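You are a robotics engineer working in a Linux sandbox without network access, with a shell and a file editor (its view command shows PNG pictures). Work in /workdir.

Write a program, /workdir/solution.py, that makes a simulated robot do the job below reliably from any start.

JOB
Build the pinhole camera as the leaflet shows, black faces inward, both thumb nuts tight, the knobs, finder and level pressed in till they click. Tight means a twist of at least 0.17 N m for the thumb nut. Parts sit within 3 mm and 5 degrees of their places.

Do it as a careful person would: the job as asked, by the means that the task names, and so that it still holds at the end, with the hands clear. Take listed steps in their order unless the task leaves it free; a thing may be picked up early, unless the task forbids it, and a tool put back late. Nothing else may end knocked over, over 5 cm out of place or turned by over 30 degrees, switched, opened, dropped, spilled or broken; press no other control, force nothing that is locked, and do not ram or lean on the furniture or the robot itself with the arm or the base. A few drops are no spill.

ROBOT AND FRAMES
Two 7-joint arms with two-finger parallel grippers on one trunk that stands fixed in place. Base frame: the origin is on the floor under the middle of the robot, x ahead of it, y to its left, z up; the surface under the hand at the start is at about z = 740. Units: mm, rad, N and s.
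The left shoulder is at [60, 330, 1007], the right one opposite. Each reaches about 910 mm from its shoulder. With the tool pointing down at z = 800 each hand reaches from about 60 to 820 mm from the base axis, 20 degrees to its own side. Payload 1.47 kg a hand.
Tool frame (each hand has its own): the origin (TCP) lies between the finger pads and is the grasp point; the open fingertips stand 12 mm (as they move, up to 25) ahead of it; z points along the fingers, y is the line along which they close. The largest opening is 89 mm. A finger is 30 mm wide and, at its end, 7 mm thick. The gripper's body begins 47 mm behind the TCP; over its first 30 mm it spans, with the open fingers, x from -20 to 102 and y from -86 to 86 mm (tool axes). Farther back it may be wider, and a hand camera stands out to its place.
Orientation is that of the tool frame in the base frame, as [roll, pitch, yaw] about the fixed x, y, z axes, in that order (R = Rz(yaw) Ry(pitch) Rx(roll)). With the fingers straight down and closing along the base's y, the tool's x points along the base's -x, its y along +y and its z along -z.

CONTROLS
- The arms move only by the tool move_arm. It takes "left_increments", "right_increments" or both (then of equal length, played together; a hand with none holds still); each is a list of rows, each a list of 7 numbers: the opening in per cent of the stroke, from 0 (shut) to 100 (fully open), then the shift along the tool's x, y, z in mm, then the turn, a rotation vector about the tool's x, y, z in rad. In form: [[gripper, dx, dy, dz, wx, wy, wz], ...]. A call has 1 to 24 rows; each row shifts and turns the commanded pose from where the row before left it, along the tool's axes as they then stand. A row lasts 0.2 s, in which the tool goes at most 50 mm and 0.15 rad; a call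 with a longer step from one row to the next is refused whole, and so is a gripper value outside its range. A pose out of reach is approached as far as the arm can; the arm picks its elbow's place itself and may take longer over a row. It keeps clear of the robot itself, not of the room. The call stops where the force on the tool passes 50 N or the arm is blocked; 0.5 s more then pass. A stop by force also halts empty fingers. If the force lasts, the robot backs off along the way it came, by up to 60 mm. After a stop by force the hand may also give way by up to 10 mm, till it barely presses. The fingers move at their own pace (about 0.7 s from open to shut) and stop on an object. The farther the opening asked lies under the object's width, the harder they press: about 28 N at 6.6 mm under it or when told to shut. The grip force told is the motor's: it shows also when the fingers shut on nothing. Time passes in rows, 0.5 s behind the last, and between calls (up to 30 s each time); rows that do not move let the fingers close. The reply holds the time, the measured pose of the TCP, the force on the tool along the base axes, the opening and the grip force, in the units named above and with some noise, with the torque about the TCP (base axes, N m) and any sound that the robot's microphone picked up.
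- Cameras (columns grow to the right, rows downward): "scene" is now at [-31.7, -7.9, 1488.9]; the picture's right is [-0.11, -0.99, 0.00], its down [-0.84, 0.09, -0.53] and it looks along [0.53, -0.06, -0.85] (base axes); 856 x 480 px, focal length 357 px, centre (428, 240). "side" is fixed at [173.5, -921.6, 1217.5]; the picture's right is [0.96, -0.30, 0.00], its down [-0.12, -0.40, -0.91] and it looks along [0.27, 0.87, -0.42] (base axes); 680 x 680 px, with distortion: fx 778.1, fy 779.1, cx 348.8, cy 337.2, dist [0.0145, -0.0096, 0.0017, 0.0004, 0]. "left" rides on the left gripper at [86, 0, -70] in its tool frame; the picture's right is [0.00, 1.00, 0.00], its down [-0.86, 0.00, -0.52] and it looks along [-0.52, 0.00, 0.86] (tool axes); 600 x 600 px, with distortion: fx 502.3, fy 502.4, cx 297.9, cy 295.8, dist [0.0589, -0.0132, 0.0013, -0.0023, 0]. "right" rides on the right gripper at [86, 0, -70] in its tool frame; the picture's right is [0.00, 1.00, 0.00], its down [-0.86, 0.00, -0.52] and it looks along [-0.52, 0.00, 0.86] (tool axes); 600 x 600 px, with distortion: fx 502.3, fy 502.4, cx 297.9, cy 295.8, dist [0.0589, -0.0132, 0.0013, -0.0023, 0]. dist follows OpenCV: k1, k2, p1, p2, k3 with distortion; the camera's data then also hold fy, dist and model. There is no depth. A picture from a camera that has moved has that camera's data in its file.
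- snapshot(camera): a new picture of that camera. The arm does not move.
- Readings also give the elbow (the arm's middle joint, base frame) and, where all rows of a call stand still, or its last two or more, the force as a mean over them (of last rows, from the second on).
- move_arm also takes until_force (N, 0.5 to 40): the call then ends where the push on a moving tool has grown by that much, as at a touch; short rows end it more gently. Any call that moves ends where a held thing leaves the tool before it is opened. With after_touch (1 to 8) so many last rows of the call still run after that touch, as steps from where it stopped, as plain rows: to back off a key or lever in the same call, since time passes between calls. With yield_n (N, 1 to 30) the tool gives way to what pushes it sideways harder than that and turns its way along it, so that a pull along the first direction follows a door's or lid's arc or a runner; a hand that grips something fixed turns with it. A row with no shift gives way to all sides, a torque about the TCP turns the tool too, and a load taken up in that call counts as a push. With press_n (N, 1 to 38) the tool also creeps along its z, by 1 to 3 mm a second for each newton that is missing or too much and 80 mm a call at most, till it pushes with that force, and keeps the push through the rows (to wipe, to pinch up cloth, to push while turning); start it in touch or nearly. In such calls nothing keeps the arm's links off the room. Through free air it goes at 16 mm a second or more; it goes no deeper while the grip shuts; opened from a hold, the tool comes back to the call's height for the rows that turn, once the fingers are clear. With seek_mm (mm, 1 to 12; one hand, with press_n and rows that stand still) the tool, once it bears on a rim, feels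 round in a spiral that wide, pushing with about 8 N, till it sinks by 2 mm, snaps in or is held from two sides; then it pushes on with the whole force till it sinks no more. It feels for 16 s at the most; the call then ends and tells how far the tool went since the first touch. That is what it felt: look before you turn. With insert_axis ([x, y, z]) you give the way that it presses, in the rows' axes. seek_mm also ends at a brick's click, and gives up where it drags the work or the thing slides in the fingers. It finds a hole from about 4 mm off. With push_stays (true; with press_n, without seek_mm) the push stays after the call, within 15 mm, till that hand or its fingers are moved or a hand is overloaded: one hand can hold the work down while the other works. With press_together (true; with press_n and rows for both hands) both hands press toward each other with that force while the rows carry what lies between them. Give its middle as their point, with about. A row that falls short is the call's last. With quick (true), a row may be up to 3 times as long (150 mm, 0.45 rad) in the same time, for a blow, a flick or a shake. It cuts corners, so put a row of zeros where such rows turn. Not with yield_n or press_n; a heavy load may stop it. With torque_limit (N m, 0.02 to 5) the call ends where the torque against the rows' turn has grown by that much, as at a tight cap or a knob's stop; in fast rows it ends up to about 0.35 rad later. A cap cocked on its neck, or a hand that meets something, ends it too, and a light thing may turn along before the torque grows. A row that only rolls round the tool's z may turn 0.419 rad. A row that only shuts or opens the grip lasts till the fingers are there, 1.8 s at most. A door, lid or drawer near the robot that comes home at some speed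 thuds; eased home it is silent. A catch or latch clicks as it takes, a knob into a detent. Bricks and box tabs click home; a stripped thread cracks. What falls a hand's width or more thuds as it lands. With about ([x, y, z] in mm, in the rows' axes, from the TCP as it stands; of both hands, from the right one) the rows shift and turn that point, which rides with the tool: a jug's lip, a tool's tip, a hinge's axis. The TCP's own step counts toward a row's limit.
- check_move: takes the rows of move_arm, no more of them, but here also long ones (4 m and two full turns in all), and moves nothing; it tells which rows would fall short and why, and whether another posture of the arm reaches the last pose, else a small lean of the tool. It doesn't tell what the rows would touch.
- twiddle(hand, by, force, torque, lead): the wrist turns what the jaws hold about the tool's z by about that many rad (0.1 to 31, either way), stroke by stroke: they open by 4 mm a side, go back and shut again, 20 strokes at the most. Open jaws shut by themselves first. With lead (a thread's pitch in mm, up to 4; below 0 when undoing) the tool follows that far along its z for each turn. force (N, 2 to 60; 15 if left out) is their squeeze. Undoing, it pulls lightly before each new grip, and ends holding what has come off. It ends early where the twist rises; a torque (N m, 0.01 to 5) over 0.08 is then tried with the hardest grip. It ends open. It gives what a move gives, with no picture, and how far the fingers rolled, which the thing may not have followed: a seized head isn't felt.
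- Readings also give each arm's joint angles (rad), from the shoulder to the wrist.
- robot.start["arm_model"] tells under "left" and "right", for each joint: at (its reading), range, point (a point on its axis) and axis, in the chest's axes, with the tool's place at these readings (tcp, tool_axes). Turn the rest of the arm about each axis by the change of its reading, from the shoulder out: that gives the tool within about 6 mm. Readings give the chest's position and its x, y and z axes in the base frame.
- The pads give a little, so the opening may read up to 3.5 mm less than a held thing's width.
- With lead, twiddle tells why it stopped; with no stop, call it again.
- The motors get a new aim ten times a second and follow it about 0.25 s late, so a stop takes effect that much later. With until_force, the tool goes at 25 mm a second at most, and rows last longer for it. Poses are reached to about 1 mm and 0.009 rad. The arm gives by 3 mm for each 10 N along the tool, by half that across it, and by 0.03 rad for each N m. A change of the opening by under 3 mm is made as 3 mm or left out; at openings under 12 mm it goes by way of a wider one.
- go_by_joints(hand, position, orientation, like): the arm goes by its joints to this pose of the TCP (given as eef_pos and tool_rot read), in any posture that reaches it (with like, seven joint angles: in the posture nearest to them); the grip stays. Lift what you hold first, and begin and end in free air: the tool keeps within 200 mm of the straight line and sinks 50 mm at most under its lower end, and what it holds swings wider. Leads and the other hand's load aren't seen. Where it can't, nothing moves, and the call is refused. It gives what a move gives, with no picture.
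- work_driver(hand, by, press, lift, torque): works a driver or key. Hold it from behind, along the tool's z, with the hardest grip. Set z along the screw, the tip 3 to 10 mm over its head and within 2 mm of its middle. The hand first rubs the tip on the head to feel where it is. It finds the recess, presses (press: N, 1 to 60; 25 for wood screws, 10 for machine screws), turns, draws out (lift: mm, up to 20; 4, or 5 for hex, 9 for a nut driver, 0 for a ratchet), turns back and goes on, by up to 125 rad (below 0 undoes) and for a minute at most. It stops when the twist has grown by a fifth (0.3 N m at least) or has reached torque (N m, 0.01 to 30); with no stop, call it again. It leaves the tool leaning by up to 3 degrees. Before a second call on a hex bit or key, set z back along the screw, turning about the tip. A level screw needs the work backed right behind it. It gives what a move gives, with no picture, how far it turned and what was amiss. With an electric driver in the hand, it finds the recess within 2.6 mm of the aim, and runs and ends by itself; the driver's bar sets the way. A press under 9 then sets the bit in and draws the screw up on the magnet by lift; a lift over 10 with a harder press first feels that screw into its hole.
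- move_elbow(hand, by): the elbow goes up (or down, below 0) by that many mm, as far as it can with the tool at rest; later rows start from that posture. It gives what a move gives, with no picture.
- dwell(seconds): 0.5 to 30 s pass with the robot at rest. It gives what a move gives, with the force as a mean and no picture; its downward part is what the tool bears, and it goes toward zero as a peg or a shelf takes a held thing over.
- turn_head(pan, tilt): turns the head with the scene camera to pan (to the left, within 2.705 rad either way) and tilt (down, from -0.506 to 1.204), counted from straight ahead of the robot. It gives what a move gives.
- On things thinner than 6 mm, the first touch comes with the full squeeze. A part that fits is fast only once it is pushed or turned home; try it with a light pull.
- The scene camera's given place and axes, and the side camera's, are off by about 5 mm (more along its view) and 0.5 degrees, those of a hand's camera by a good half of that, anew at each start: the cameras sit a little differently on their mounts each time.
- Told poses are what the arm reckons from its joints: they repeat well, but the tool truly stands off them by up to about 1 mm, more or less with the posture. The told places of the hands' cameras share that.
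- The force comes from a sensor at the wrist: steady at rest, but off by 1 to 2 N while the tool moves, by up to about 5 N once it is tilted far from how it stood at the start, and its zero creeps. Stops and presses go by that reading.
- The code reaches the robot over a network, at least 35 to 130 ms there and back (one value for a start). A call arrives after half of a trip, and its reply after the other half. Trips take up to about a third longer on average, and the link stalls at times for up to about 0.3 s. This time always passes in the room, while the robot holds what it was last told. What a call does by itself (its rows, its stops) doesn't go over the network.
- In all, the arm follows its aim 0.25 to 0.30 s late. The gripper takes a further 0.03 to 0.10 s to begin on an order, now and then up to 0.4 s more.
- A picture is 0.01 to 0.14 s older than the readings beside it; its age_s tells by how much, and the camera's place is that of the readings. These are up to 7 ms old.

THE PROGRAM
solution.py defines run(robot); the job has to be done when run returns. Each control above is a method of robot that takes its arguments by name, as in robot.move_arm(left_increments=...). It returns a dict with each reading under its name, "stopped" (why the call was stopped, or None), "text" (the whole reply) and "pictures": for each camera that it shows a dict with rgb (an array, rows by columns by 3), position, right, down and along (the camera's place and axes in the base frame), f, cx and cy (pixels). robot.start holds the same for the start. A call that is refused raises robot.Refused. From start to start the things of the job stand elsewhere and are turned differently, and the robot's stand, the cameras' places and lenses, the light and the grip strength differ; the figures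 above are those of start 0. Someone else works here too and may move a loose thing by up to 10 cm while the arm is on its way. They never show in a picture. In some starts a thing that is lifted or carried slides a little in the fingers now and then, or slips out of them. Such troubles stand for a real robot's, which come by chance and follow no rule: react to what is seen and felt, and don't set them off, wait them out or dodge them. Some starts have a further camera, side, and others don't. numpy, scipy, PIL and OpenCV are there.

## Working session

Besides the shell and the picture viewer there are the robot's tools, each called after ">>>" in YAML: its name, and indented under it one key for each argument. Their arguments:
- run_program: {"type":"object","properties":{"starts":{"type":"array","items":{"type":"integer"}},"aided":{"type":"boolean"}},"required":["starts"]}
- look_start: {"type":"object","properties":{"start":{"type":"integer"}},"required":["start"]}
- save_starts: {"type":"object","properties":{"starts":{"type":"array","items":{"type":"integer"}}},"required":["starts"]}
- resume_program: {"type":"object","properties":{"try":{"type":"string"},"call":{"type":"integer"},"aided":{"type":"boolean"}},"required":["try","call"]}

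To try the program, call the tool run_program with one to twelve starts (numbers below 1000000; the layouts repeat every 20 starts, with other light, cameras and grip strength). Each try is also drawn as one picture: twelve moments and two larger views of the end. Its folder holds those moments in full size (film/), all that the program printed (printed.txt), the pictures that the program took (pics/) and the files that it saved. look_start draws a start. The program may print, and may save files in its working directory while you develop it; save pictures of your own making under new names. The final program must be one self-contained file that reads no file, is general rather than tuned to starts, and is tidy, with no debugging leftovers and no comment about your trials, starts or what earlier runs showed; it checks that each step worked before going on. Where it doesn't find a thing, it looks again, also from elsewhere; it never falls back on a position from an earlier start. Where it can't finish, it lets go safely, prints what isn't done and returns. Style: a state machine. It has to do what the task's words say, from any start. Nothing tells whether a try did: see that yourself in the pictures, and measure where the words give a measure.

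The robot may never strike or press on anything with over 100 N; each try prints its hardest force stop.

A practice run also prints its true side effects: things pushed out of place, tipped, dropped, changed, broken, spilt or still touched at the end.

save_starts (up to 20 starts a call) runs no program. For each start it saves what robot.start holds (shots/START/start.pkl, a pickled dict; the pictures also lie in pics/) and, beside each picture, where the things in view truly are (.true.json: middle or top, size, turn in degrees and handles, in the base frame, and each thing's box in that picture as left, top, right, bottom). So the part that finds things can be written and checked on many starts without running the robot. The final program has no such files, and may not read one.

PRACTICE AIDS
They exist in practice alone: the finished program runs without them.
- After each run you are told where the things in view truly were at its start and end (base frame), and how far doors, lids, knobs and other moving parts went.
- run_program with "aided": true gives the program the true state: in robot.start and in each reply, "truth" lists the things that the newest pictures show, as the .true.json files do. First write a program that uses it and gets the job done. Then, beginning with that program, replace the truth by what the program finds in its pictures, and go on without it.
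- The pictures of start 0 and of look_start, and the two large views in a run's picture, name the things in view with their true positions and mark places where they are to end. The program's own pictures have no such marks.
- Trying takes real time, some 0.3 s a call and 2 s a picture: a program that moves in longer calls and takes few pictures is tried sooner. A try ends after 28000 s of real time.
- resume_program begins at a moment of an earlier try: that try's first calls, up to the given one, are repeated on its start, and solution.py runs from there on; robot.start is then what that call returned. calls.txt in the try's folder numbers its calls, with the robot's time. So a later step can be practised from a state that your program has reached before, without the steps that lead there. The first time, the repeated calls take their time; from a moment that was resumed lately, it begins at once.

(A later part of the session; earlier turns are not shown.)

```bash
cd /workdir/dev; cat p00_head.py p01_geom.py p02_shape.py p03_parts.py
```

```text
"""Builds the pinhole camera kit with two arms.

Parts are found by fitting their solid models to the edges in the hand cameras' pictures. Each
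part is measured again in the fingers, set on its place under force control and checked. A
state machine walks through the leaflet's steps. Units: mm, rad, N; poses are 4 x 4 matrices.
"""
import functools
import itertools
import math

import cv2
import numpy as np
from scipy.spatial.transform import Rotation

cv2.setNumThreads(1)

TABLE = 740.0
HANDS = ("left", "right")
UP = np.array([0.0, 0.0, 1.0])


# ---------------------------------------------------------------- geometry

def rot(vector):
    return cv2.Rodrigues(np.asarray(vector, float))[0]


def rotvec(matrix):
    return Rotation.from_matrix(matrix[:3, :3]).as_rotvec()


def pose(position=(0, 0, 0), rotation=None):
    T = np.eye(4)
    T[:3, 3] = position
    if rotation is not None:
        T[:3, :3] = rotation
    return T


def shift(x=0.0, y=0.0, z=0.0):
    return pose((x, y, z))


def turn(x=0.0, y=0.0, z=0.0):
    return pose(rotation=rot((x, y, z)))


def inv(T):
    return pose(-T[:3, :3].T @ T[:3, 3], T[:3, :3].T)


def apply(T, points):
    return np.asarray(points, float) @ T[:3, :3].T + T[:3, 3]


def unit(v):
    return v / (np.linalg.norm(v, axis=-1, keepdims=True) + 1e-12)


def norm(v):
    return float(np.linalg.norm(v))


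def yaw_of(T):
    return math.atan2(T[1, 0], T[0, 0])


def wrap(angle):
    return (angle + math.pi) % (2 * math.pi) - math.pi


def angle_between(a, b):
    return math.acos(max(-1.0, min(1.0, float(unit(a) @ unit(b)))))


def apart(A, B):
    """Distance and angle between two poses."""
    return norm(A[:3, 3] - B[:3, 3]), norm(rotvec(A[:3, :3].T @ B[:3, :3]))


def cross(a, b):
    return np.stack([a[..., 1] * b[..., 2] - a[..., 2] * b[..., 1],
                     a[..., 2] * b[..., 0] - a[..., 0] * b[..., 2],
                     a[..., 0] * b[..., 1] - a[..., 1] * b[..., 0]], -1)


# ---------------------------------------------------------------- solid models

PAINT = {name: i for i, name in enumerate((
    "mat", "walnut", "pine", "black", "brass", "white", "red", "blue", "green", "lime", "steel",
    "print", "grey"))}


def box(x, y, z, paint):
    """A box by its ranges; a single number is a width about zero."""
    spans = [(-v / 2, v / 2) if np.isscalar(v) else sorted(v) for v in (x, y, z)]
    return ("box", np.array(spans, float).T, paint)


def cyl(diameter, z, paint, at=(0.0, 0.0)):
    """A cylinder along z."""
    return ("cyl", np.array([at[0], at[1], diameter / 2, z[0], z[1]], float), paint)


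def segment(a, b, step):
    a, b = np.asarray(a, float), np.asarray(b, float)
    n = max(3, int(round(norm(b - a) / step)))
    t = (np.arange(n) + 0.5) / n
    return a + t[:, None] * (b - a), np.tile(unit(b - a), (n, 1))


def circle(centre, radius, step, axis=2):
    n = max(10, int(round(2 * math.pi * radius / step)))
    a = np.arange(n) * 2 * math.pi / n
    e = np.eye(3)
    u, v = e[(axis + 1) % 3], e[(axis + 2) % 3]
    c, s = np.cos(a)[:, None], np.sin(a)[:, None]
    return np.asarray(centre, float) + radius * (c * u + s * v), c * v - s * u


class Shape:
    """A union of boxes and cylinders, with sample points on the edges that a camera sees.

    discs are holes or spots (centre, diameter, axis, paint); the rim of one stands for a bevelled
    edge that runs right beside it. lines are further edges.
    """

    def __init__(self, solids, discs=(), lines=(), step=2.5):
        self.solids, self.discs, self.lines, self.step = list(solids), list(discs), list(lines), step
        self.boxes = np.array([s[1] for s in solids if s[0] == "box"]).reshape(-1, 2, 3)
        self.cyls = np.array([s[1] for s in solids if s[0] == "cyl"]).reshape(-1, 5)
        self.paints = np.array([PAINT[s[2]] for kind in ("box", "cyl")
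                                for s in solids if s[0] == kind])
        self.bounds = np.array(list(self.boxes) + [
            [[x - r, y - r, z0], [x + r, y + r, z1]] for x, y, r, z0, z1 in self.cyls])
        self.lo, self.hi = self.bounds[:, 0].min(0), self.bounds[:, 1].max(0)
        self.middle, self.radius = (self.lo + self.hi) / 2, norm(self.hi - self.lo) / 2
        edges = [self._real(*e) for e in self._solid_edges()]
        for centre, diameter, _, _ in discs:
            keeps = [np.abs(np.linalg.norm(P - centre, axis=1) - diameter / 2) > 0.8 for P, _ in edges]
            edges = [edge for edge, keep in zip(edges, keeps) if keep.any()]
        edges += [circle(c, d / 2, step * 0.6, axis) for c, d, axis, _ in discs]
        edges += [segment(a, b, step) for a, b in lines]
        self.points = np.vstack([e[0] for e in edges])
        self.tangents = np.vstack([e[1] for e in edges])

    def _solid_edges(self):
        e = np.eye(3)
        for k, span in enumerate(self.boxes):
            for a, i, j in itertools.product(range(3), (0, 1), (0, 1)):
                b, c = (a + 1) % 3, (a + 2) % 3
                if span[1, a] - span[0, a] > 1.2:
                    corner = span[i, b] * e[b] + span[j, c] * e[c]
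                    P, D = segment(corner + span[0, a] * e[a], corner + span[1, a] * e[a],
                                   self.step)
                    yield P, D, (2 * i - 1) * e[b], (2 * j - 1) * e[c], self.paints[k]
        for k, (x, y, r, z0, z1) in enumerate(self.cyls):
            for z, way in ((z0, -UP), (z1, UP)):
                P, D = circle((x, y, z), r, self.step * 0.8)
                yield P, D, way, cross(D, UP), self.paints[len(self.boxes) + k]

    def _real(self, P, D, n1, n2, paint):
        """Drops the samples that are buried or lie on a flat seam between like colours."""
        outer, side1, side2 = (self.paint_at(P + 0.08 * d) for d in (n1 + n2, n1 - n2, n2 - n1))
        seam = (outer < 0) & ((side1 == paint) | (side2 == paint))
        buried = (side1 >= 0) & (side2 >= 0)
        return P[~seam & ~buried], D[~seam & ~buried]

    def skin(self):
        """Points spread over the surface, with their normals (scaled by area) and paints."""
        size = self.hi - self.lo
        step = math.sqrt(2 * (size @ np.roll(size, 1)) / 700)
        parts = [(P, N, np.full(len(P), paint)) for P, N, paint in self._faces(step)]
        P, N, paints = (np.concatenate(column) for column in zip(*parts))
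        for centre, diameter, _, paint in self.discs:
            paints[np.linalg.norm(P - centre, axis=1) < diameter / 2] = PAINT[paint]
        keep = self.paint_at(P + 0.05 * unit(N)) < 0
        return P[keep], N[keep], paints[keep]

    @property
    def centroid(self):
        return np.average(self.skin[0], 0, np.linalg.norm(self.skin[1], axis=1))

    def _faces(self, step):
        def cells(lo, hi):
            n = max(1, int(round((hi - lo) / step)))
            return lo + (np.arange(n) + 0.5) * (hi - lo) / n, (hi - lo) / n

        for k, span in enumerate(self.boxes):
            for a, side in itertools.product(range(3), (0, 1)):
                b, c = (a + 1) % 3, (a + 2) % 3
                (u, du), (v, dv) = cells(*span[:, b]), cells(*span[:, c])
                P = np.zeros((len(u) * len(v), 3))
                P[:, a], P[:, b], P[:, c] = span[side, a], np.repeat(u, len(v)), np.tile(v, len(u))
                if min(du, dv) > 0.5:
                    yield P, np.tile(np.eye(3)[a] * (2 * side - 1) * du * dv, (len(P), 1)), self.paints[k]
        for k, (x, y, r, z0, z1) in enumerate(self.cyls, len(self.boxes)):
            ring, along = circle((x, y, 0), r, step)
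            heights, dz = cells(z0, z1)
            for z in heights:
                yield ring + z * UP, cross(along, UP) * dz * 2 * math.pi * r / len(ring), self.paints[k]
            radii, dr = cells(0, r)
            for radius, (z, way) in itertools.product(radii, ((z0, -UP), (z1, UP))):
                P = circle((x, y, z), radius, step)[0]
                yield P, np.tile(way * dr * 2 * math.pi * radius / len(P), (len(P), 1)), self.paints[k]

    def placed(self, T):
        """The solids and discs of this shape under a pose made of quarter turns about z."""
        solids = []
        for kind, data, paint in self.solids:
            if kind == "box":
                solids.append((kind, np.sort(apply(T, data), 0), paint))
            else:
                x, y, z = apply(T, (data[0], data[1], 0))
                solids.append((kind, np.array([x, y, data[2], data[3] + z, data[4] + z]), paint))
        discs = [(apply(T, c), d, int(np.abs(T[:3, axis]).argmax()), paint)
                 for c, d, axis, paint in self.discs]
        return solids, discs, [apply(T, line) for line in self.lines]

    def lowest(self, R):
        """How far the shape reaches under its origin when turned by R."""
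        down = -R[2]
        depths = [np.maximum(self.boxes[:, 0] * down, self.boxes[:, 1] * down).sum(1),
                  self.cyls[:, :2] @ down[:2] + self.cyls[:, 2] * norm(down[:2])
                  + np.maximum(self.cyls[:, 3] * down[2], self.cyls[:, 4] * down[2])]
        return float(np.concatenate(depths).max())

    def paint_at(self, P):
        """The paint of the solid that holds each point, or -1."""
        Q = P[:, None]
        inside = [((Q > self.boxes[:, 0]) & (Q < self.boxes[:, 1])).all(2),
                  (((Q[..., :2] - self.cyls[:, :2]) ** 2).sum(2) < self.cyls[:, 2] ** 2)
                  & (Q[..., 2] > self.cyls[:, 3]) & (Q[..., 2] < self.cyls[:, 4])]
        inside = np.hstack(inside)
        return np.where(inside.any(1), self.paints[inside.argmax(1)], -1)

    def edges(self, eye):
        """Edge points and their tangents, with the cylinders' outlines as seen from eye."""
        points, tangents = [self.points], [self.tangents]
        for x, y, r, z0, z1 in self.cyls:
            dx, dy = eye[0] - x, eye[1] - y
            far = math.hypot(dx, dy)
            if far > 1.5 * r and z1 - z0 > 2:
                for side in (-1, 1):
                    a = math.atan2(dy, dx) + side * math.acos(r / far)
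                    px, py = x + r * math.cos(a), y + r * math.sin(a)
                    P, D = segment((px, py, z0), (px, py, z1), self.step)
                    points.append(P)
                    tangents.append(D)
        return np.vstack(points), np.vstack(tangents)

    def cast(self, eye, rays, grow=0.0):
        """Where the rays eye + t * ray first meet the shape: t (inf for none) and paint."""
        rays = np.where(np.abs(rays) < 1e-9, 1e-9, rays).astype(np.float32)
        over = 1 / rays
        hits = []
        if len(self.boxes):
            near, far = -np.inf, np.inf
            for a in range(3):
                t0 = (self.boxes[:, 0, a] - grow - eye[a]).astype(np.float32)[:, None] * over[:, a]
                t1 = (self.boxes[:, 1, a] + grow - eye[a]).astype(np.float32)[:, None] * over[:, a]
                near = np.maximum(near, np.minimum(t0, t1))
                far = np.minimum(far, np.maximum(t0, t1))
            hits.append(np.where((near < far) & (far > 0), near, np.inf))
        if len(self.cyls):
            x, y, r, z0, z1 = (self.cyls - [eye[0], eye[1], -grow, eye[2] + grow,
                                            eye[2] - grow]).T[..., None].astype(np.float32)
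            flat = rays[:, 0] ** 2 + rays[:, 1] ** 2
            mid = (x * rays[:, 0] + y * rays[:, 1]) / flat
            left = r * r - (x * rays[:, 1] - y * rays[:, 0]) ** 2 / flat
            half = np.sqrt(np.maximum(left, 0) / flat)
            t0, t1 = z0 * over[:, 2], z1 * over[:, 2]
            near = np.maximum(mid - half, np.minimum(t0, t1))
            far = np.minimum(mid + half, np.maximum(t0, t1))
            hits.append(np.where((left > 0) & (near < far) & (far > 0), near, np.inf))
        hits = np.vstack(hits)
        first = hits.argmin(0)
        return hits[first, np.arange(len(rays))], self.paints[first]

    def distance(self, P):
        """How far each point is from the shape; below zero inside it."""
        x, y, z = P.T
        lo, hi, c = self.boxes[:, 0, :, None], self.boxes[:, 1, :, None], self.cyls[:, :, None]
        a, b, d = (np.maximum(lo[:, i] - p, p - hi[:, i]) for i, p in enumerate((x, y, z)))
        radial = np.hypot(x - c[:, 0], y - c[:, 1]) - c[:, 2]
        a, b = np.vstack([a, radial]), np.vstack([b, np.full_like(radial, -1e3)])
        d = np.vstack([d, np.maximum(c[:, 3] - z, z - c[:, 4])])
        outside = np.sqrt(np.maximum(a, 0) ** 2 + np.maximum(b, 0) ** 2 + np.maximum(d, 0) ** 2)
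        return (outside + np.minimum(np.maximum(np.maximum(a, b), d), 0)).min(0)


def joined(solids):
    """One shape from several (shape, pose) that are upright and square to each other."""
    columns = zip(*(shape.placed(T) for shape, T in solids))
    return Shape(*(list(itertools.chain(*column)) for column in columns))


# ---------------------------------------------------------------- the kit
# A part's frame is that of the finished camera: x to the right as seen from the front, y to the
# back, z up from the part's seat.

DECK, WALL, POST = 14.0, 70.0, 101.0
LID = DECK + WALL + 8.0
QUARTER = math.pi / 2
BOTH = (-1, 1)


def hole(x, y, z, diameter, axis=2, paint="black"):
    return (np.array([x, y, z], float), diameter, axis, paint)


def base_shape():
    solids = [box(179.1, 79.0, (0, DECK), "walnut"), box(139.4, 43.2, (DECK, DECK + 0.1), "black"),
              box(60.2, (-39.8, -39.5), (2, DECK - 2), "white")]
    pins = ((80, 13, 9.5, 3.4), (80, -13, 9.5, 3.4), (53, 0, 10, 3), (31, -15.2, 14, 2.5),
            (31, 2, 14, 2.5), (31, 16, 30, 2.6))
    for k in BOTH:
        solids += [cyl(d, (DECK, DECK + h), "brass", (k * x, y)) for x, y, h, d in pins]
        solids.append(cyl(5.5, (DECK, POST - 0.5), "steel", (k * 80, 0)))
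    return Shape(solids)


def block_shape():
    solids = [box((-10, 5), 65.8, (0, WALL), "walnut"), box((5, 10), 43, (0, WALL), "walnut"),
              box((10, 10.1), 42, (2, WALL - 1), "black")]
    solids += [box((5, 10), (k * 28.5, k * 32.9), (0, WALL), "walnut") for k in BOTH]
    holes = [hole(0, 0, WALL, 7), hole(0, 0, 0, 7)] + [hole(0, k * 13, 0, 6) for k in BOTH]
    return Shape(solids, holes, step=2.0)


def panel_shape(front):
    """A side panel, lined with black on its +y face; the front one has rails on both faces."""
    solids = [box(148.6, 5.8, (0, 69.7), "pine"), box(138, (2.9, 3.0), (2, 68.7), "black")]
    if not front:
        return Shape(solids, [hole(0, y, 35, 17, 1, "red") for y in (-2.9, 3.0)], step=2.0)
    for k, (way, paint) in itertools.product(BOTH, ((-1, "brass"), (1, "black"))):
        solids += [box((k * 15.5, k * 18.9), (way * 2.9, way * 7), (0, 66), paint),
                   box((k * 12, k * 18.9), (way * 7, way * 9), (0, 66), paint)]
    return Shape(solids, [hole(0, y, 35, 17.8, 1, "steel") for y in (-2.9, 3.0)], step=2.0)


def top_shape():
    holes = [hole(k * 80, 0, z, 7) for k in BOTH for z in (0, 8)]
    holes += [hole(k * 53, 0, z, 5.3) for k in BOTH for z in (0, 8)] + [hole(27.5, 0, 8, 5.3)]
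    corners = [(4.55 * a, 4.55 * b, 8) for a, b in ((-1, -1), (1, -1), (1, 1), (-1, 1))]
    return Shape([box(180, 55.8, (0, 8), "walnut")], holes,
                 list(zip(corners, corners[1:] + corners[:1])), step=2.0)


def finder_shape():
    solids = [box(27, 18, (0, 4.6), "green"), box(27, 18, (23.2, 25.7), "green"),
              box(7.5, 7.5, (-5, 0), "steel")]
    solids += [box((k * 9.3, k * 13.5), 18, (4.6, 23.2), "green") for k in BOTH]
    return Shape(solids, step=1.2)


def tube(layers, bore):
    """Coaxial cylinders (diameter, top, paint), one on the other, with a bore through them."""
    bottoms = [0] + [top for _, top, _ in layers]
    return Shape([cyl(d, (z, top), paint) for z, (d, top, paint) in zip(bottoms, layers)],
                 [hole(0, 0, 0, bore), hole(0, 0, bottoms[-1], bore)], step=1.5)


class Jaw:
    """A way to pinch a part: along its x (0) or y (1), over width, on faces that are rectangles
    (u0, u1, z0, z1), with the fingers aimed at one of the points aims (u, z)."""

    def __init__(self, axis, width, faces, aims, cost=0.0):
        self.axis, self.width, self.faces, self.aims, self.cost = axis, width, faces, aims, cost


class Kind:
    """A sort of thing.

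    tints: the paints that show where it is. rests: how it can lie, as turns from upright; the
    first few (usual) are the likely ones, and stands are those in which it may be put down.
    spin: its likeness under turns about z (1, 2 or 0 for round). entry: heights over its seat
    where it meets something to go on or into; hosts names such parts. fall: how far over its
    seat it may be let go.
    """

    def __init__(self, name, shape, tints, rests=((0, 0, 0),), spin=1, ends_alike=False,
                 jaws=(), entry=(), fall=0.0, usual=1, stands=((0, 0, 0),), hosts=()):
        self.name, self.shape, self.spin, self.jaws = name, shape, spin, jaws
        self.tints = [PAINT[t] for t in tints.split()]
        self.rests, self.usual = [rot(r) for r in rests], usual
        self.stands, self.hosts = [rot(r) for r in stands], hosts
        self.ends_alike, self.entry, self.fall = ends_alike, entry, fall

    def likenesses(self):
        """The poses in which it looks as it does at rest."""
        count = self.spin or 24
        spins = [turn(z=2 * math.pi * i / count) for i in range(count)]
        if self.ends_alike:
            spins += [shift(z=self.shape.hi[2]) @ turn(y=math.pi) @ S for S in spins]
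        return spins


UPRIGHT, OVER = (0, 0, 0), (math.pi, 0, 0)
BACK, FACE = (-QUARTER, 0, 0), (QUARTER, 0, 0)
LEFT, RIGHT = (0, -QUARTER, 0), (0, QUARTER, 0)


def grid(*ranges):
    return list(itertools.product(*ranges))


def rod_jaw(width, height):
    return Jaw(1, width, [(-1, 1, 0, height)], grid((-7, 0), (height, height - 9, height / 2)))


def slab_jaws(axis, thickness, width, height):
    """Across a slab's faces at its top, or across its narrow sides."""
    aims = [(0, height), (0, height - 10), (0, height / 2), (0, 12)]
    return (Jaw(axis, thickness, [(-width / 2, width / 2, 0, height)], aims[:2]),
            Jaw(1 - axis, width, [(-thickness / 2, thickness / 2, 0, height)], aims, 1.5))


RAILS = Jaw(0, 37.8, [(-9, -3, 0, 66), (3, 9, 0, 66)], grid((-15, -14, 14, 15), (44, 54)), 1.0)
KINDS = {kind.name: kind for kind in (
    Kind("rack", Shape([box(279.7, 209.7, (0, 22), "pine")], step=4), "pine"),
    Kind("tray", Shape([box(249.9, 209.8, (0, 18), "pine")],
                       [hole(x, -10, 18, d) for x, d in ((-95, 6), (-35, 6), (30, 9.4), (95, 6))],
                       step=4), "pine"),
    Kind("leaflet", Shape([box(423.8, (0, 2), (0, 303), "print")], step=8), "white",
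         rests=((-math.radians(30), 0, 0),)),
    Kind("base", base_shape(), "walnut black"),
    Kind("roller", Shape([cyl(10.5, (0, 64), "steel")], [hole(0, 0, z, d, paint=paint) for z in (0, 64)
                                                        for d, paint in ((10.5, "white"), (4.7, "black"))], step=1.5), "white", (UPRIGHT, RIGHT), 0, True,
         [rod_jaw(10.5, 64)], (30,), 6),
    Kind("baffle", Shape([box(7.9, 28.8, (0, 68.5), "black")], step=1.5), "black",
         (UPRIGHT, RIGHT, BACK), 2, False, slab_jaws(0, 8, 29, 68.5), (14,), 6),
    Kind("film roll", tube([(24.7, 1.5, "black"), (24.4, 23.5, "red"), (24.4, 41.5, "white"),
                            (24.4, 63.5, "red"), (24.7, 65, "steel")], 6.3),
         "red", (UPRIGHT, RIGHT), 0, True, [rod_jaw(25, 65)], (10,), 3),
    Kind("spool", tube([(25, 1.3, "white"), (12, 63.5, "white"), (25, 64.8, "white")], 6),
         "white", (UPRIGHT, RIGHT), 0, True,
         [Jaw(1, 25, [(-1, 1, 52, 65)], [(0, 65)]), Jaw(1, 12, [(-1, 1, 2, 63)], [(0, 36)], 1.0)],
         (10,), 3),
    Kind("end block", block_shape(), "walnut", (UPRIGHT, LEFT, RIGHT, BACK, FACE), 1, False,
         (Jaw(1, 66, [(-10, 10, 0, 70)], [(0, 70), (0, 58), (0, 35), (0, 12)]),
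          Jaw(0, 20, [(-21, 21, 0, 70)], [(0, 70), (0, 35), (-33, 35), (33, 35)], 1.0)),
         (POST - DECK, 9.5), 2),
    Kind("front panel", panel_shape(True), "pine black", (UPRIGHT, BACK, FACE), 1, False,
         (Jaw(1, 18, [(-19, -12, 0, 66), (12, 19, 0, 66)], [(0, 70)]), RAILS), (WALL,), 2, usual=3,
         hosts=("end block",)),
    Kind("window panel", panel_shape(False), "pine black", (UPRIGHT, BACK, FACE), 1, False,
         [Jaw(1, 6, [(-74, 74, 0, 70)], [(0, 70)])], (WALL,), 2, hosts=("end block",)),
    Kind("pinhole plate", Shape([box(29.9, 2.4, (0, 68.7), "brass")], step=1.5), "brass",
         (UPRIGHT, BACK), 2, False, slab_jaws(1, 2.5, 30, 68.7), (66,), 18, stands=(BACK,),
         hosts=("front panel",)),
    Kind("top plate", top_shape(), "walnut", (UPRIGHT, OVER), 1, False,
         [Jaw(1, 56, [(-90, 90, 0, 8)], [(0, 8), (-60, 4), (60, 4)])], (POST - DECK - WALL,), 1),
    Kind("thumb nut", Shape([cyl(25, (3.3, 14), "brass"), cyl(14, (0, 3.3), "brass")],
                            [hole(0, 0, 14, 7), hole(0, 0, 0, 7)], step=1.2), "brass",
         (UPRIGHT, (0, 0.85, 0), RIGHT, OVER), 0, False,
         [Jaw(1, 25, [(-1, 1, 3.3, 14)], grid((-4, -2, 0, 3, 6), (2, 5, 8, 11, 14)))],
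         (POST - LID,), 0, stands=(UPRIGHT, RIGHT)),
    Kind("knob", Shape([cyl(24.4, (3, 15.8), "grey"), cyl(13.8, (0, 3), "grey"),
                        cyl(3.8, (-15, 0), "steel")], [hole(0, 0, 15.8, 23.1, paint="grey")], step=1.2), "grey",
         (RIGHT, OVER, (0, 1.05, 0)), 0, False,
         [Jaw(1, 24.4, [(-1, 1, 3, 15.8)], grid((-4, -2, 0, 3), (4, 7, 10, 13, 16))),
          Jaw(1, 4, [(-1, 1, -15, 0)], grid((-2, 0, 2), (-13, -11, -9, -7)))], (15,), 4, 3,
         stands=(RIGHT,), hosts=("top plate",)),
    Kind("level", Shape([cyl(18, (0, 12.7), "steel"), cyl(4, (-5, 0), "steel")],
                        [hole(0, 0, 13.5, d, paint="lime") for d in (15.3, 7.6)], step=1.2), "lime",
         (UPRIGHT, RIGHT, OVER), 0, False, [Jaw(1, 18, [(-1, 1, 0, 12.7)], grid((-4, -2, 0, 3, 6), (0, 3, 6, 9, 12, 14)))],
         (5,), 1, stands=(RIGHT,), hosts=("top plate",)),
    Kind("finder", finder_shape(), "green", (BACK, UPRIGHT, RIGHT, OVER), 2, False,
         (Jaw(0, 27, [(-9, 9, 0, 25.7)], grid((-9, -6, -3, 0), (13, 17, 21, 25.7))),
          Jaw(1, 18, [(-13.5, 13.5, 0, 25.7)], grid((-8, -4, 0), (13, 19, 25.7)))), (5,), 2,
         stands=(BACK,), hosts=("top plate",)),
    Kind("shutter", Shape([box(29.7, 3.1, (0, 83.5), "blue"), box(29.6, 7.4, (83.5, 96), "blue")],
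                          step=1.5), "blue", (UPRIGHT, BACK), 2, False,
         (Jaw(1, 7.5, [(-15, 15, 83.5, 96)], [(0, 96)]),
          Jaw(0, 30, [(-2, 2, 0, 96)], [(0, 96), (0, 86), (0, 48), (0, 20)], 1.5)), (66,), 6,
         stands=(BACK,), hosts=("front panel",)),
)}

# Where the kit's holders keep their parts, in the holder's frame.
SLOTS = {
    "rack": [("baffle", shift(x, -75, 4) @ turn(z=QUARTER)) for x in (-95, -15)]
    + [("spool", shift(95, -75, 22)), ("front panel", shift(-50, 5, 4)),
       ("window panel", shift(-50, 80, 4)), ("pinhole plate", shift(95, 5, 4)),
       ("shutter", shift(95, 80, 4))],
    "tray": [("roller", shift(x, -75, 18)) for x in (35, 95)] + [("top plate", shift(0, 67.3, 28))],
}

# The leaflet's steps in their order: each part with its seat in the base's frame.
STEPS = (
    [("roller", shift(k * 31, 16, DECK)) for k in BOTH]
    + [("baffle", shift(k * 31, -6.6, DECK)) for k in BOTH]
    + [("film roll", shift(-53, 0, DECK)), ("spool", shift(53, 0, DECK)),
       ("end block", shift(-80, 0, DECK)), ("end block", shift(80, 0, DECK) @ turn(z=math.pi)),
       ("front panel", shift(0, -25, DECK)), ("window panel", shift(0, 25, DECK) @ turn(z=math.pi)),
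       ("pinhole plate", shift(0, -20, DECK)), ("top plate", shift(0, 0, DECK + WALL))]
    + [("thumb nut", shift(k * 80, 0, LID)) for k in BOTH]
    + [("knob", shift(k * 53, 0, LID)) for k in BOTH]
    + [("level", shift(27.5, 0, LID)), ("finder", shift(0, 0, LID)), ("shutter", shift(0, -30, DECK))])
```

```bash
cd /workdir/dev; cat p04_view.py p05_find.py
```

```text
# ---------------------------------------------------------------- pictures and edge fitting

LINEAR = ((np.arange(256) / 255) ** 2.2).astype(np.float32)


class View:
    """One picture with its camera's pose; blinds are (shape, pose) that hide things in it."""

    def __init__(self, picture):
        self.rgb = np.asarray(picture["rgb"])
        axes = np.column_stack([picture["right"], picture["down"], picture["along"]])
        self.T, self.tool = pose(picture["position"], Rotation.from_matrix(axes).as_matrix()), None
        self.focal = np.array([picture["f"], picture.get("fy", picture["f"])], float)
        self.centre = np.array([picture["cx"], picture["cy"]], float)
        self.dist = np.asarray(picture.get("dist", np.zeros(5)), float)
        self.size = np.array(self.rgb.shape[1::-1])
        self.blinds = []

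    @property
    def eye(self):
        return self.T[:3, 3]

    def tones(self):
        """The picture in linear light, smoothed a little and scaled to a middle of one."""
        smooth = cv2.GaussianBlur(LINEAR[self.rgb], (0, 0), 0.7)
        return smooth / max(0.03, np.median(smooth[::8, ::8, 1]))

    def ridges(self):
        """For eight directions, how clear an edge with that normal is near each pixel (0 to 255)."""
        gx, gy = (cv2.Sobel(self.tones, -1, *order, scale=1 / 8) for order in ((1, 0), (0, 1)))
        xx, xy, yy = ((a * b).sum(2) for a, b in ((gx, gx), (gx, gy), (gy, gy)))
        scale = 50 / (self.tones.mean(2) + 0.06) ** 0.7
        slopes = [scale * np.sqrt(np.abs(c * c * xx + 2 * c * s * xy + s * s * yy))
                  for c, s in ((math.cos(k * math.pi / 8), math.sin(k * math.pi / 8)) for k in range(8))]
        clear = (np.maximum(slopes[k] - 1.3 * slopes[k - 4] - 1, 0) for k in range(8))
        return np.array([cv2.blur(cv2.dilate((255 * c / (c + 4)).astype(np.uint8), None), (3, 3)) for c in clear])

    def bend(self, x, y):
        k1, k2, p1, p2, k3 = self.dist
        r2 = np.minimum(x * x + y * y, 2.0)
        k = 1 + r2 * (k1 + r2 * (k2 + r2 * k3))
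        return (x * k + 2 * p1 * x * y + p2 * (r2 + 2 * x * x),
                y * k + p1 * (r2 + 2 * y * y) + 2 * p2 * x * y)

    def project(self, P):
        C = (np.asarray(P, float) - self.eye) @ self.T[:3, :3]
        depth = np.maximum(C[..., 2], 1.0)
        return np.stack(self.bend(C[..., 0] / depth, C[..., 1] / depth), -1) * self.focal + self.centre

    def rays(self, pixels):
        goal = (np.asarray(pixels, float) - self.centre) / self.focal
        q = goal.copy()
        for _ in range(4):
            q += goal - np.stack(self.bend(q[..., 0], q[..., 1]), -1)
        return np.concatenate([q, np.ones_like(q[..., :1])], -1) @ self.T[:3, :3].T

    def on_level(self, pixels, z):
        rays = self.rays(pixels)
        return self.eye + rays * ((z - self.eye[2]) / np.minimum(rays[..., 2], -1e-3))[..., None]

    def within(self, pixels, margin=4):
        return ((pixels >= margin) & (pixels < self.size - margin)).all(-1)

    def sees(self, P, solids=(), grow=0.0):
        """Which points lie in the picture with nothing of solids or the blinds before them."""
        seen = self.within(self.project(P))
        rays = P - self.eye
        reach = 1 - 0.5 / np.linalg.norm(rays, axis=1)
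        for group, margin in ((solids, grow), (self.blinds, 0.0)):
            for shape, T in group:
                eye = (self.eye - T[:3, 3]) @ T[:3, :3]
                seen &= shape.cast(eye, rays @ T[:3, :3], margin - 0.03)[0] > reach
        return seen

    def outline(self, shape, T, others=()):
        """The visible edge samples of a shape at pose T: points and tangents in its frame."""
        P, D = shape.edges(apply(inv(T), self.eye))
        W = apply(T, P)
        seen = self.sees(W, [(shape, T)])
        seen[seen] = self.sees(W[seen], others, 0.4)
        seen &= np.abs((unit(W - self.eye) * (D @ T[:3, :3].T)).sum(1)) < 0.985
        return P[seen], D[seen]

    def normals(self, W, D):
        """Pixels of world points and the unit normals there of edges that run along D."""
        pixels = self.project(W)
        along = unit(self.project(W + 0.2 * D) - pixels)
        return pixels, np.stack([-along[..., 1], along[..., 0]], -1)

    def steps(self, pixels, normals, reach):
        """Colour steps across each edge: the offsets and strengths of the four clearest."""
        s = np.arange(-reach - 2, reach + 3, dtype=np.float32)
        along = np.stack([normals[:, 1], -normals[:, 0]], -1)
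        profile = 0
        for side in (-1.3, 0.0, 1.3):
            at = ((pixels + side * along)[:, None] + s[:, None] * normals[:, None]).astype(np.float32)
            profile = profile + cv2.remap(self.tones, at, None, cv2.INTER_CUBIC,
                                          borderMode=cv2.BORDER_REPLICATE) / 3
        slope = np.linalg.norm(profile[:, 2:] - profile[:, :-2], axis=2) / 2
        before, here, after = slope[:, :-2], slope[:, 1:-1], slope[:, 2:]
        peak = (here >= before) & (here > after)
        offset = s[2:-2] + 0.5 * (before - after) / np.minimum(before - 2 * here + after, -1e-6)
        strength = np.where(peak, 50 * here / (np.abs(profile[:, 2:-2].mean(2)) + 0.06) ** 0.7, 0)
        best = np.argsort(-strength, 1)[:, :4]
        return np.take_along_axis(offset, best, 1), np.take_along_axis(strength, best, 1)


class Track:
    """A shape's edge samples in one view, with the steps found near them."""

    def __init__(self, view, shape, T, others, reach):
        self.view = view
        self.P, D = view.outline(shape, T, others)
        if len(self.P):
            self.pixels, self.normals = view.normals(apply(T, self.P), D @ T[:3, :3].T)
            self.offsets, self.strengths = view.steps(self.pixels, self.normals, reach)

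    def match(self, T, width):
        """World points, misses in pixels, weights, and how a miss grows with a point's shift."""
        view, W = self.view, apply(T, self.P)
        moved = ((view.project(W) - self.pixels) * self.normals).sum(1)
        misses = moved[:, None] - self.offsets
        clear = np.clip((self.strengths - EDGE_NOISE) / (2 * EDGE_NOISE), 0, 1)
        clear = clear * np.sqrt(self.strengths / (self.strengths.max(1, keepdims=True) + 1e-6))
        weights = clear / (1 + (misses / width) ** 2) ** 2
        pick = (np.arange(len(W)), weights.argmax(1))
        C = (W - view.eye) @ view.T[:3, :3]
        g = self.normals * view.focal / C[:, 2:]
        g = np.column_stack([g, -(g * C[:, :2]).sum(1) / C[:, 2]]) @ view.T[:3, :3].T
        return W, misses[pick], weights[pick], g


EDGE_NOISE = 2.2
COARSE, FINE = (12, 7, 4, 3), (5, 3)


def snap(shape, T, view, span, others=(), axes=((1, 0, 0), (0, 1, 0))):
    """A pose shifted along two axes to where most of its edges lie on the picture's."""
    P, D = view.outline(shape, T, others)
    if len(P) < 10:
        return T
    few = slice(None, None, 1 + len(P) // 150)
    W = apply(T, P[few])
    normals = view.normals(W, D[few] @ T[:3, :3].T)[1]
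    directions = np.rint(np.arctan2(normals[:, 1], normals[:, 0]) * 8 / math.pi).astype(int) % 8
    steps = np.linspace(-span, span, 33)
    shifts = np.array(list(itertools.product(steps, steps))) @ np.asarray(axes, float)
    u, v = np.clip(np.rint(view.project(W + shifts[:, None])), 0, view.size - 1).astype(int).T
    scores = view.ridges[directions[:, None], v, u].mean(0) - 10 * (shifts ** 2).sum(1) / span ** 2
    return pose(shifts[scores.argmax()]) @ T


def twist(step, frame, about):
    """The world motion for a step (shift, turn) along the axes of frame about a point."""
    R = rot(frame @ step[3:])
    return pose(about - R @ about + frame @ step[:3], R)


def fit(shape, T, views, freedom, frame=np.eye(3), about=None, others=(), reaches=FINE):
    """Fits a shape's pose to the edges in views.

    freedom holds the spreads allowed for shifts along and turns about the axes of frame.
    Returns the pose, the share of its edges that the pictures bear out, and their number.
    """
    about = apply(T, shape.middle) if about is None else about
    stiffness = 1 / np.maximum(np.asarray(freedom, float), 1e-6) ** 2
    start, total, tracks = T, np.zeros(6), []
    for reach in reaches:
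        tracks = [t for t in (Track(v, shape, T, others, reach) for v in views) if len(t.P)]
        if not tracks:
            return start, 0.0, 0
        for width in (0.7 * reach, 0.45 * reach, 0.3 * reach):
            H, b = np.diag(stiffness), stiffness * total
            for track in tracks:
                W, miss, weight, g = track.match(T, width)
                J = np.hstack([g @ frame, cross(W - about - frame @ total[:3], g) @ frame])
                weight = weight / (0.5 * width) ** 2 / 3
                H, b = H + (J.T * weight) @ J, b + J.T @ (weight * miss)
            total = total - np.linalg.solve(H, b)
            T = twist(total, frame, about) @ start
    weights = np.concatenate([t.match(T, 1.5)[2] for t in tracks])
    return T, float(weights.mean()), len(weights)


def calibrate(shape, T, views, mount, offsets):
    """Fits how a hand's camera sits on its mount to views of a thing that stands on the table.

    offsets are the shifts of the camera that lay the thing roughly on its picture in each view.
    Returns the camera's pose in the tool frame, the thing's pose and the share of edges borne out.
    """
    spreads = [3.5] * 3 + [0.006] * 3 + [10, 10, 0.4, 0.002, 0.002, 0.06] + [0.4] * 3 * len(views)
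    stiffness = 1 / np.array(spreads) ** 2
    start, about, total = T, T[:3, 3], np.concatenate([np.zeros(12), *offsets])
    for view, offset in zip(views, offsets):
        view.T = pose(offset) @ view.tool @ mount
    for reach in (9, 7) + FINE:
        tracks = [(k, Track(view, shape, T, (), reach)) for k, view in enumerate(views)]
        tracks = [(k, track) for k, track in tracks if len(track.P)]
        for width in (0.7 * reach, 0.45 * reach, 0.3 * reach):
            H, b = np.diag(stiffness), stiffness * total
            for k, track in tracks:
                W, miss, weight, g = track.match(T, width)
                R, J = track.view.T[:3, :3], np.zeros((len(W), len(spreads)))
                J[:, :6] = -np.hstack([g @ R, cross(W - track.view.eye, g) @ R])
                J[:, 6:12] = np.hstack([g, cross(W - about, g)])
                J[:, 12 + 3 * k:15 + 3 * k] = -g
                weight = weight / (0.5 * width) ** 2 / 3
                H, b = H + (J.T * weight) @ J, b + J.T @ (weight * miss)
            total = total - np.linalg.solve(H, b)
            error, T = pose(total[:3], rot(total[3:6])), twist(total[6:12], np.eye(3), about) @ start
            for view, offset in zip(views, total[12:].reshape(-1, 3)):
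                view.T = pose(offset) @ view.tool @ mount @ error
    return mount @ error, T, float(np.mean([t.match(T, 1.5)[2].mean() for _, t in tracks] or 0.0))


# ---------------------------------------------------------------- finding things by colour

#COLOURS
LEVELS, STRAY, VOID = 64, 0.4, -1


def hues(linear, mat):
    """Log ratios of red and blue to green, and log brightness, all against the mat's colour."""
    logs = np.log(linear / mat + 0.05)
    return np.stack([logs[..., 0] - logs[..., 1], logs[..., 2] - logs[..., 1], logs[..., 1]], -1)


def mat_colour(rgb):
    pixels = LINEAR[rgb[::4, ::4]].reshape(-1, 3)
    r, g, b = pixels.T
    green = (g > 1.25 * r) & (g > 1.05 * b) & (g > 0.02)
    return np.median(pixels[green], 0) if green.sum() > 200 else np.array([0.10, 0.17, 0.11])


class Reading:
    """A view read by its colours, against a backdrop of the table and the things already known."""

    def __init__(self, view, table=None, solids=()):
        self.view = view
        r, g, b = (view.rgb.astype(np.int32) * LEVELS >> 8).transpose(2, 0, 1)
        cells = (r * LEVELS + g) * LEVELS + b
        present = np.bincount(cells.ravel(), minlength=LEVELS ** 3) > 0
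        self.cells = (np.cumsum(present) - 1).astype(np.uint16)[cells]
        colours = (np.column_stack(np.unravel_index(np.flatnonzero(present), (LEVELS,) * 3)) + 0.5) / LEVELS
        features = hues(colours ** 2.2, mat_colour(view.rgb))[:, None]
        self.odds = np.zeros((len(colours), len(PAINT)), np.float32)
        for name, blobs in COLOURS.items():
            share, middle, spread = np.hsplit(np.array(blobs), (1, 4))
            density = np.exp(-0.5 * (((features - middle) / spread) ** 2).sum(2)) / spread.prod(1)
            self.odds[:, PAINT[name]] = density @ share[:, 0] / STRAY
        rows, columns = np.mgrid[0:view.size[1]:2, 0:view.size[0]:2]
        self.rays = view.rays(np.stack([columns, rows], -1)).astype(np.float32)
        self.depth = (TABLE - view.eye[2]) / np.minimum(self.rays[..., 2], -1e-3)
        self.ground = (view.eye[:2] + self.rays[..., :2] * self.depth[..., None]).astype(np.float32)
        self.paint = np.zeros(self.depth.shape, np.int8)
        for shape, T in view.blinds:
            self.cover(shape, T, VOID)
        if table is not None:
            self.keep_to(table)
        for shape, T in solids:
            self.cover(shape, T)

    def keep_to(self, table):
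        self.paint[(self.paint == PAINT["mat"]) & (margin_in(table, self.ground) < 0)] = VOID

    def cover(self, shape, T, paint=None, grow=0.0):
        """Adds a solid to the backdrop."""
        corners = apply(T, list(itertools.product(*zip(shape.lo - grow, shape.hi + grow))))
        pixels = np.clip(self.view.project(corners) / 2, -4, 1e4)
        (u0, v0), (u1, v1) = np.maximum(pixels.min(0) - 3, 0).astype(int), pixels.max(0).astype(int) + 5
        for top in range(v0, min(v1, len(self.rays)), 40):
            window = np.s_[top:min(top + 40, v1), u0:u1]
            rays = self.rays[window]
            if rays.size:
                far, paints = shape.cast(apply(inv(T), self.view.eye), rays.reshape(-1, 3) @ T[:3, :3], grow)
                far, paints = far.reshape(rays.shape[:2]), paints.reshape(rays.shape[:2])
                nearer = far < self.depth[window]
                self.depth[window][nearer] = far[nearer]
                self.paint[window][nearer] = paints[nearer] if paint is None else paint

    def _gain(self, cells, paint, behind):
        own, other = self.odds[cells, paint], self.odds[cells, behind]
        return (own - other - 0.5) / (own + other + 1)

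    def gains(self, paints):
        """At half size, how much better than the backdrop one of paints explains each pixel."""
        gain = np.max([self._gain(self.cells[::2, ::2], paint, self.paint) for paint in paints], 0)
        return np.where(self.paint == VOID, 0, gain).astype(np.float32)

    def unexplained(self):
        return (self.odds[self.cells[::2, ::2], self.paint] < 0.3) & (self.paint == PAINT["mat"])

    def score(self, shape, poses, thin=1, swell=1.0):
        """For each pose of a shape: the gain summed over its picture, and that picture's area.
        Steel counts only where it faces up: elsewhere it mirrors what lies around it."""
        view = self.view
        P, N, paints = (column[::thin] for column in shape.skin)
        P = shape.middle + swell * (P - shape.middle)
        local = inv(view.T) @ poses
        C = (local[:, :3, :3] @ P.T + local[:, :3, 3:]).astype(np.float32)
        eyes = -(local[:, :3, 3:].transpose(0, 2, 1) @ local[:, :3, :3])[:, 0]
        facing = (eyes @ N.T - (N * P).sum(1)) * thin * swell ** 2
        owner, point = np.nonzero((facing > 0) & (C[:, 2] > 20))
        x, y, z = C[owner, :, point].T
        pixels = np.rint(np.stack(view.bend(x / z, y / z), -1) * view.focal + view.centre).astype(int)
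        inside = view.within(pixels, 0)
        u, v = np.clip(pixels, 0, view.size - 1).T
        behind = self.paint[v // 2, u // 2]
        counts = inside & (behind != VOID) & (behind != paints[point]) & (z < self.depth[v // 2, u // 2] + 6)
        counts &= (paints[point] != PAINT["steel"]) | ((poses[:, 2, :3] @ unit(N).T)[owner, point] > 0.5)
        area = counts * facing[owner, point] * view.focal.prod() / z ** 3
        gain = self._gain(self.cells[v, u], paints[point], behind)
        return np.array([np.bincount(owner, weights, len(poses)) for weights in (gain * area, area)])


def margin_in(outline, points):
    """How far inside a convex outline points lie."""
    sides = unit(np.roll(outline, -1, 0) - outline)
    inward = np.column_stack([-sides[:, 1], sides[:, 0]]).astype(np.float32)
    return (points @ inward.T - (outline * inward).sum(1).astype(np.float32)).min(-1)


def table_outline(readings):
    """The convex outline of the mat that the readings show."""
    points = []
    for reading in readings:
        mat = (reading.odds[reading.cells[::2, ::2], PAINT["mat"]] > 20) & (reading.paint != VOID)
        mat = cv2.morphologyEx(mat.astype(np.uint8), cv2.MORPH_OPEN, np.ones((5, 5), np.uint8))
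        points.append(reading.ground[(mat > 0) & (np.abs(reading.ground) < 1500).all(2)])
    hull = cv2.convexHull(np.vstack(points))
    return cv2.approxPolyDP(hull, 6, True)[:, 0].astype(float)


def seeds(kind, readings, count):
    """The likeliest places for a kind's middle, by its tints."""
    found = []
    size = np.sort(kind.shape.hi - kind.shape.lo)
    level = TABLE + kind.shape.lowest(kind.rests[0]) + kind.rests[0][2] @ kind.shape.middle
    for reading in readings:
        scale = reading.view.focal[0] / 2 / np.median(reading.depth)
        sigma = max(0.8, 0.2 * math.sqrt(size[1] * size[2]) * scale)
        small = min(1.0, 3 / sigma)
        gain = cv2.resize(np.maximum(reading.gains(kind.tints), -0.15), None, fx=small, fy=small,
                          interpolation=cv2.INTER_AREA)
        gain = cv2.GaussianBlur(gain, (0, 0), sigma * small)
        wide = int(3 * sigma * small) | 1
        rows, columns = np.nonzero((gain >= cv2.dilate(gain, np.ones((wide, wide), np.uint8))) & (gain > 0.04))
        places = reading.view.on_level((np.column_stack([columns, rows]) + 0.5) * 2 / small - 1, level)
        found += zip(gain[rows, columns], places)
    chosen = []
    for _, place in sorted(found, key=lambda item: -item[0]):
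        if len(chosen) < count and all(norm(place - other) > 0.7 * size[1] for other in chosen):
            chosen.append(place)
    return chosen


def total_score(shape, poses, readings, thin=1, swell=1.0):
    return sum(reading.score(shape, np.asarray(poses), thin, swell) for reading in readings)


def nudge(shape, T, reading, span=16.0, count=17):
    """The shift across the line of sight that lays a shape best on its colours."""
    steps = np.linspace(-span, span, count)
    grid = np.array(list(itertools.product(steps, steps))) @ reading.view.T[:3, :2].T
    return grid[reading.score(shape, np.array([pose(d) @ T for d in grid]))[0].argmax()]


def search(kind, readings, place, floor, keep):
    """The poses at rest about a place that explain the colours best, each with its oddness."""
    shape, turns, states, rests = kind.shape, [], [], []
    for number, rest in enumerate(kind.rests):
        on_end = abs(rest[2, 2]) > 0.99
        count = 1 if kind.spin == 0 and on_end else 16
        turns.append(pose((0, 0, shape.lowest(rest) + rest[2] @ shape.middle), rest) @ pose(-shape.middle))
        for k in range(count // 2 if kind.spin == 2 and on_end else count):
            states.append((place[0], place[1], 2 * math.pi * k / count))
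            rests.append(number)
    turns, states, rests = np.array(turns), np.array(states), np.array(rests)

    def poses(states, turns):
        T = np.tile(np.eye(4), states.shape[:-1] + (1, 1))
        T[..., 0, 0] = T[..., 1, 1] = np.cos(states[..., 2])
        T[..., 1, 0], T[..., 0, 1] = np.sin(states[..., 2]), -np.sin(states[..., 2])
        T[..., :2, 3], T[..., 2, 3] = states[..., :2], floor(states[..., :2])
        return T @ turns

    moves = np.vstack([np.zeros(3), np.eye(3), -np.eye(3)]) * (0.22 * shape.radius, 0.22 * shape.radius, 0.25)
    for sweep in range(14):
        axes = poses(states, np.eye(4))[:, :3, :3]
        trials = states[:, None] + 0.79 ** sweep * moves @ axes.transpose(0, 2, 1)
        gain = total_score(shape, poses(trials, turns[rests, None]).reshape(-1, 4, 4), readings,
                           5 if sweep < 4 else 3 if sweep < 9 else 1)[0].reshape(len(states), -1)
        states, gain = trials[np.arange(len(states)), gain.argmax(1)], gain.max(1)
        firsts, others = [], []
        for k in np.argsort(0.15 * (rests >= kind.usual) * np.abs(gain) - gain):
            kin = [j for j in firsts + others if rests[j] == rests[k]]
            if all(abs(wrap(states[k, 2] - states[j, 2])) > 0.15 for j in kin):
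                (firsts if len(kin) < keep // 5 else others).append(k)
        chosen = (firsts + others)[:max(keep, int(len(states) * 0.75))]
        states, rests = states[chosen], rests[chosen]
    return list(zip(poses(states, turns[rests]), rests >= kind.usual))[:keep]


class Find:
    """A pose for a kind, refined on the edges, with how well the pictures bear it out."""

    def __init__(self, kind, T, readings, others=(), odd=False, lean=0.002):
        shape, views = kind.shape, [reading.view for reading in readings]
        loose = max(3.0, 0.05 * shape.radius)
        self.kind, self.odd = kind, odd
        self.T, self.support, self.samples = fit(
            shape, T, views, (loose, loose, 0.03 + 10 * lean, lean, lean, 2 * loose / shape.radius),
            others=near_to(others, shape, T), reaches=COARSE if loose > 4 else COARSE[1:])
        self.middle = apply(self.T, shape.middle)
        self.gain, self.area = total_score(shape, [self.T], readings)[:, 0]
        gain, area = total_score(shape, [self.T], readings, swell=1.35)[:, 0]
        self.purity = self.gain / max(self.area, 30)
        self.halo = (gain - self.gain) / max(area - self.area, 30)
        self.merit = self.purity + self.support - 0.6 * max(self.halo + 0.4, 0)


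def near_to(solids, shape, T, within=90.0):
    middle = apply(T, shape.middle)
    return [(other, U) for other, U in solids
            if other.distance(apply(inv(U), middle)[None])[0] < shape.radius + within]


def best_of(finds):
    """Of several readings of one thing, that which explains most."""
    most = max(find.area for find in finds) + 1
    return max(finds, key=lambda find: find.gain / most + 1.5 * find.support - 0.1 * find.odd)


def told_apart(first, second, views, others):
    """Of two finds that look much alike, that whose own edges, which the other lacks, are seen."""
    if abs(first.merit - second.merit) > 0.25:
        return best_of([first, second])
    reach, width = (3, 1.5) if first.kind.spin else (4, 7.0)
    finds, shares = (first, second), [0.0, 0.0]
    for view in views:
        tracks = [Track(view, find.kind.shape, find.T, others, reach) for find in finds]
        for k in (0, 1) if all(len(track.P) for track in tracks) else ():
            own = np.linalg.norm(tracks[k].pixels[:, None] - tracks[1 - k].pixels, axis=2).min(1) > reach + 2
            shares[k] += (tracks[k].match(finds[k].T, width)[2][own] - 0.3).sum()
    note("told apart", shares)  #D
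    return second if shares[1] > shares[0] else first


def clutter_in(reading):
    """Round stand-ins for the large things in a picture that nothing known explains."""
    cell, corner = 4.0, np.array([0.0, -1000.0])
    rows, columns = np.mgrid[0:300, 0:500]
    ground = np.dstack([corner[0] + cell * rows, corner[1] + cell * columns, np.full(rows.shape, TABLE)])
    seen = cv2.remap(reading.unexplained().astype(np.uint8),
                     (reading.view.project(ground) / 2).astype(np.float32), None, cv2.INTER_NEAREST)
    large = cv2.morphologyEx(seen, cv2.MORPH_OPEN, cv2.getStructuringElement(cv2.MORPH_ELLIPSE, (11, 11)))
    for outline in cv2.findContours(large, cv2.RETR_EXTERNAL, cv2.CHAIN_APPROX_SIMPLE)[0]:
        (column, row), radius = cv2.minEnclosingCircle(outline)
        yield corner + cell * np.array([row, column]), cell * radius
```

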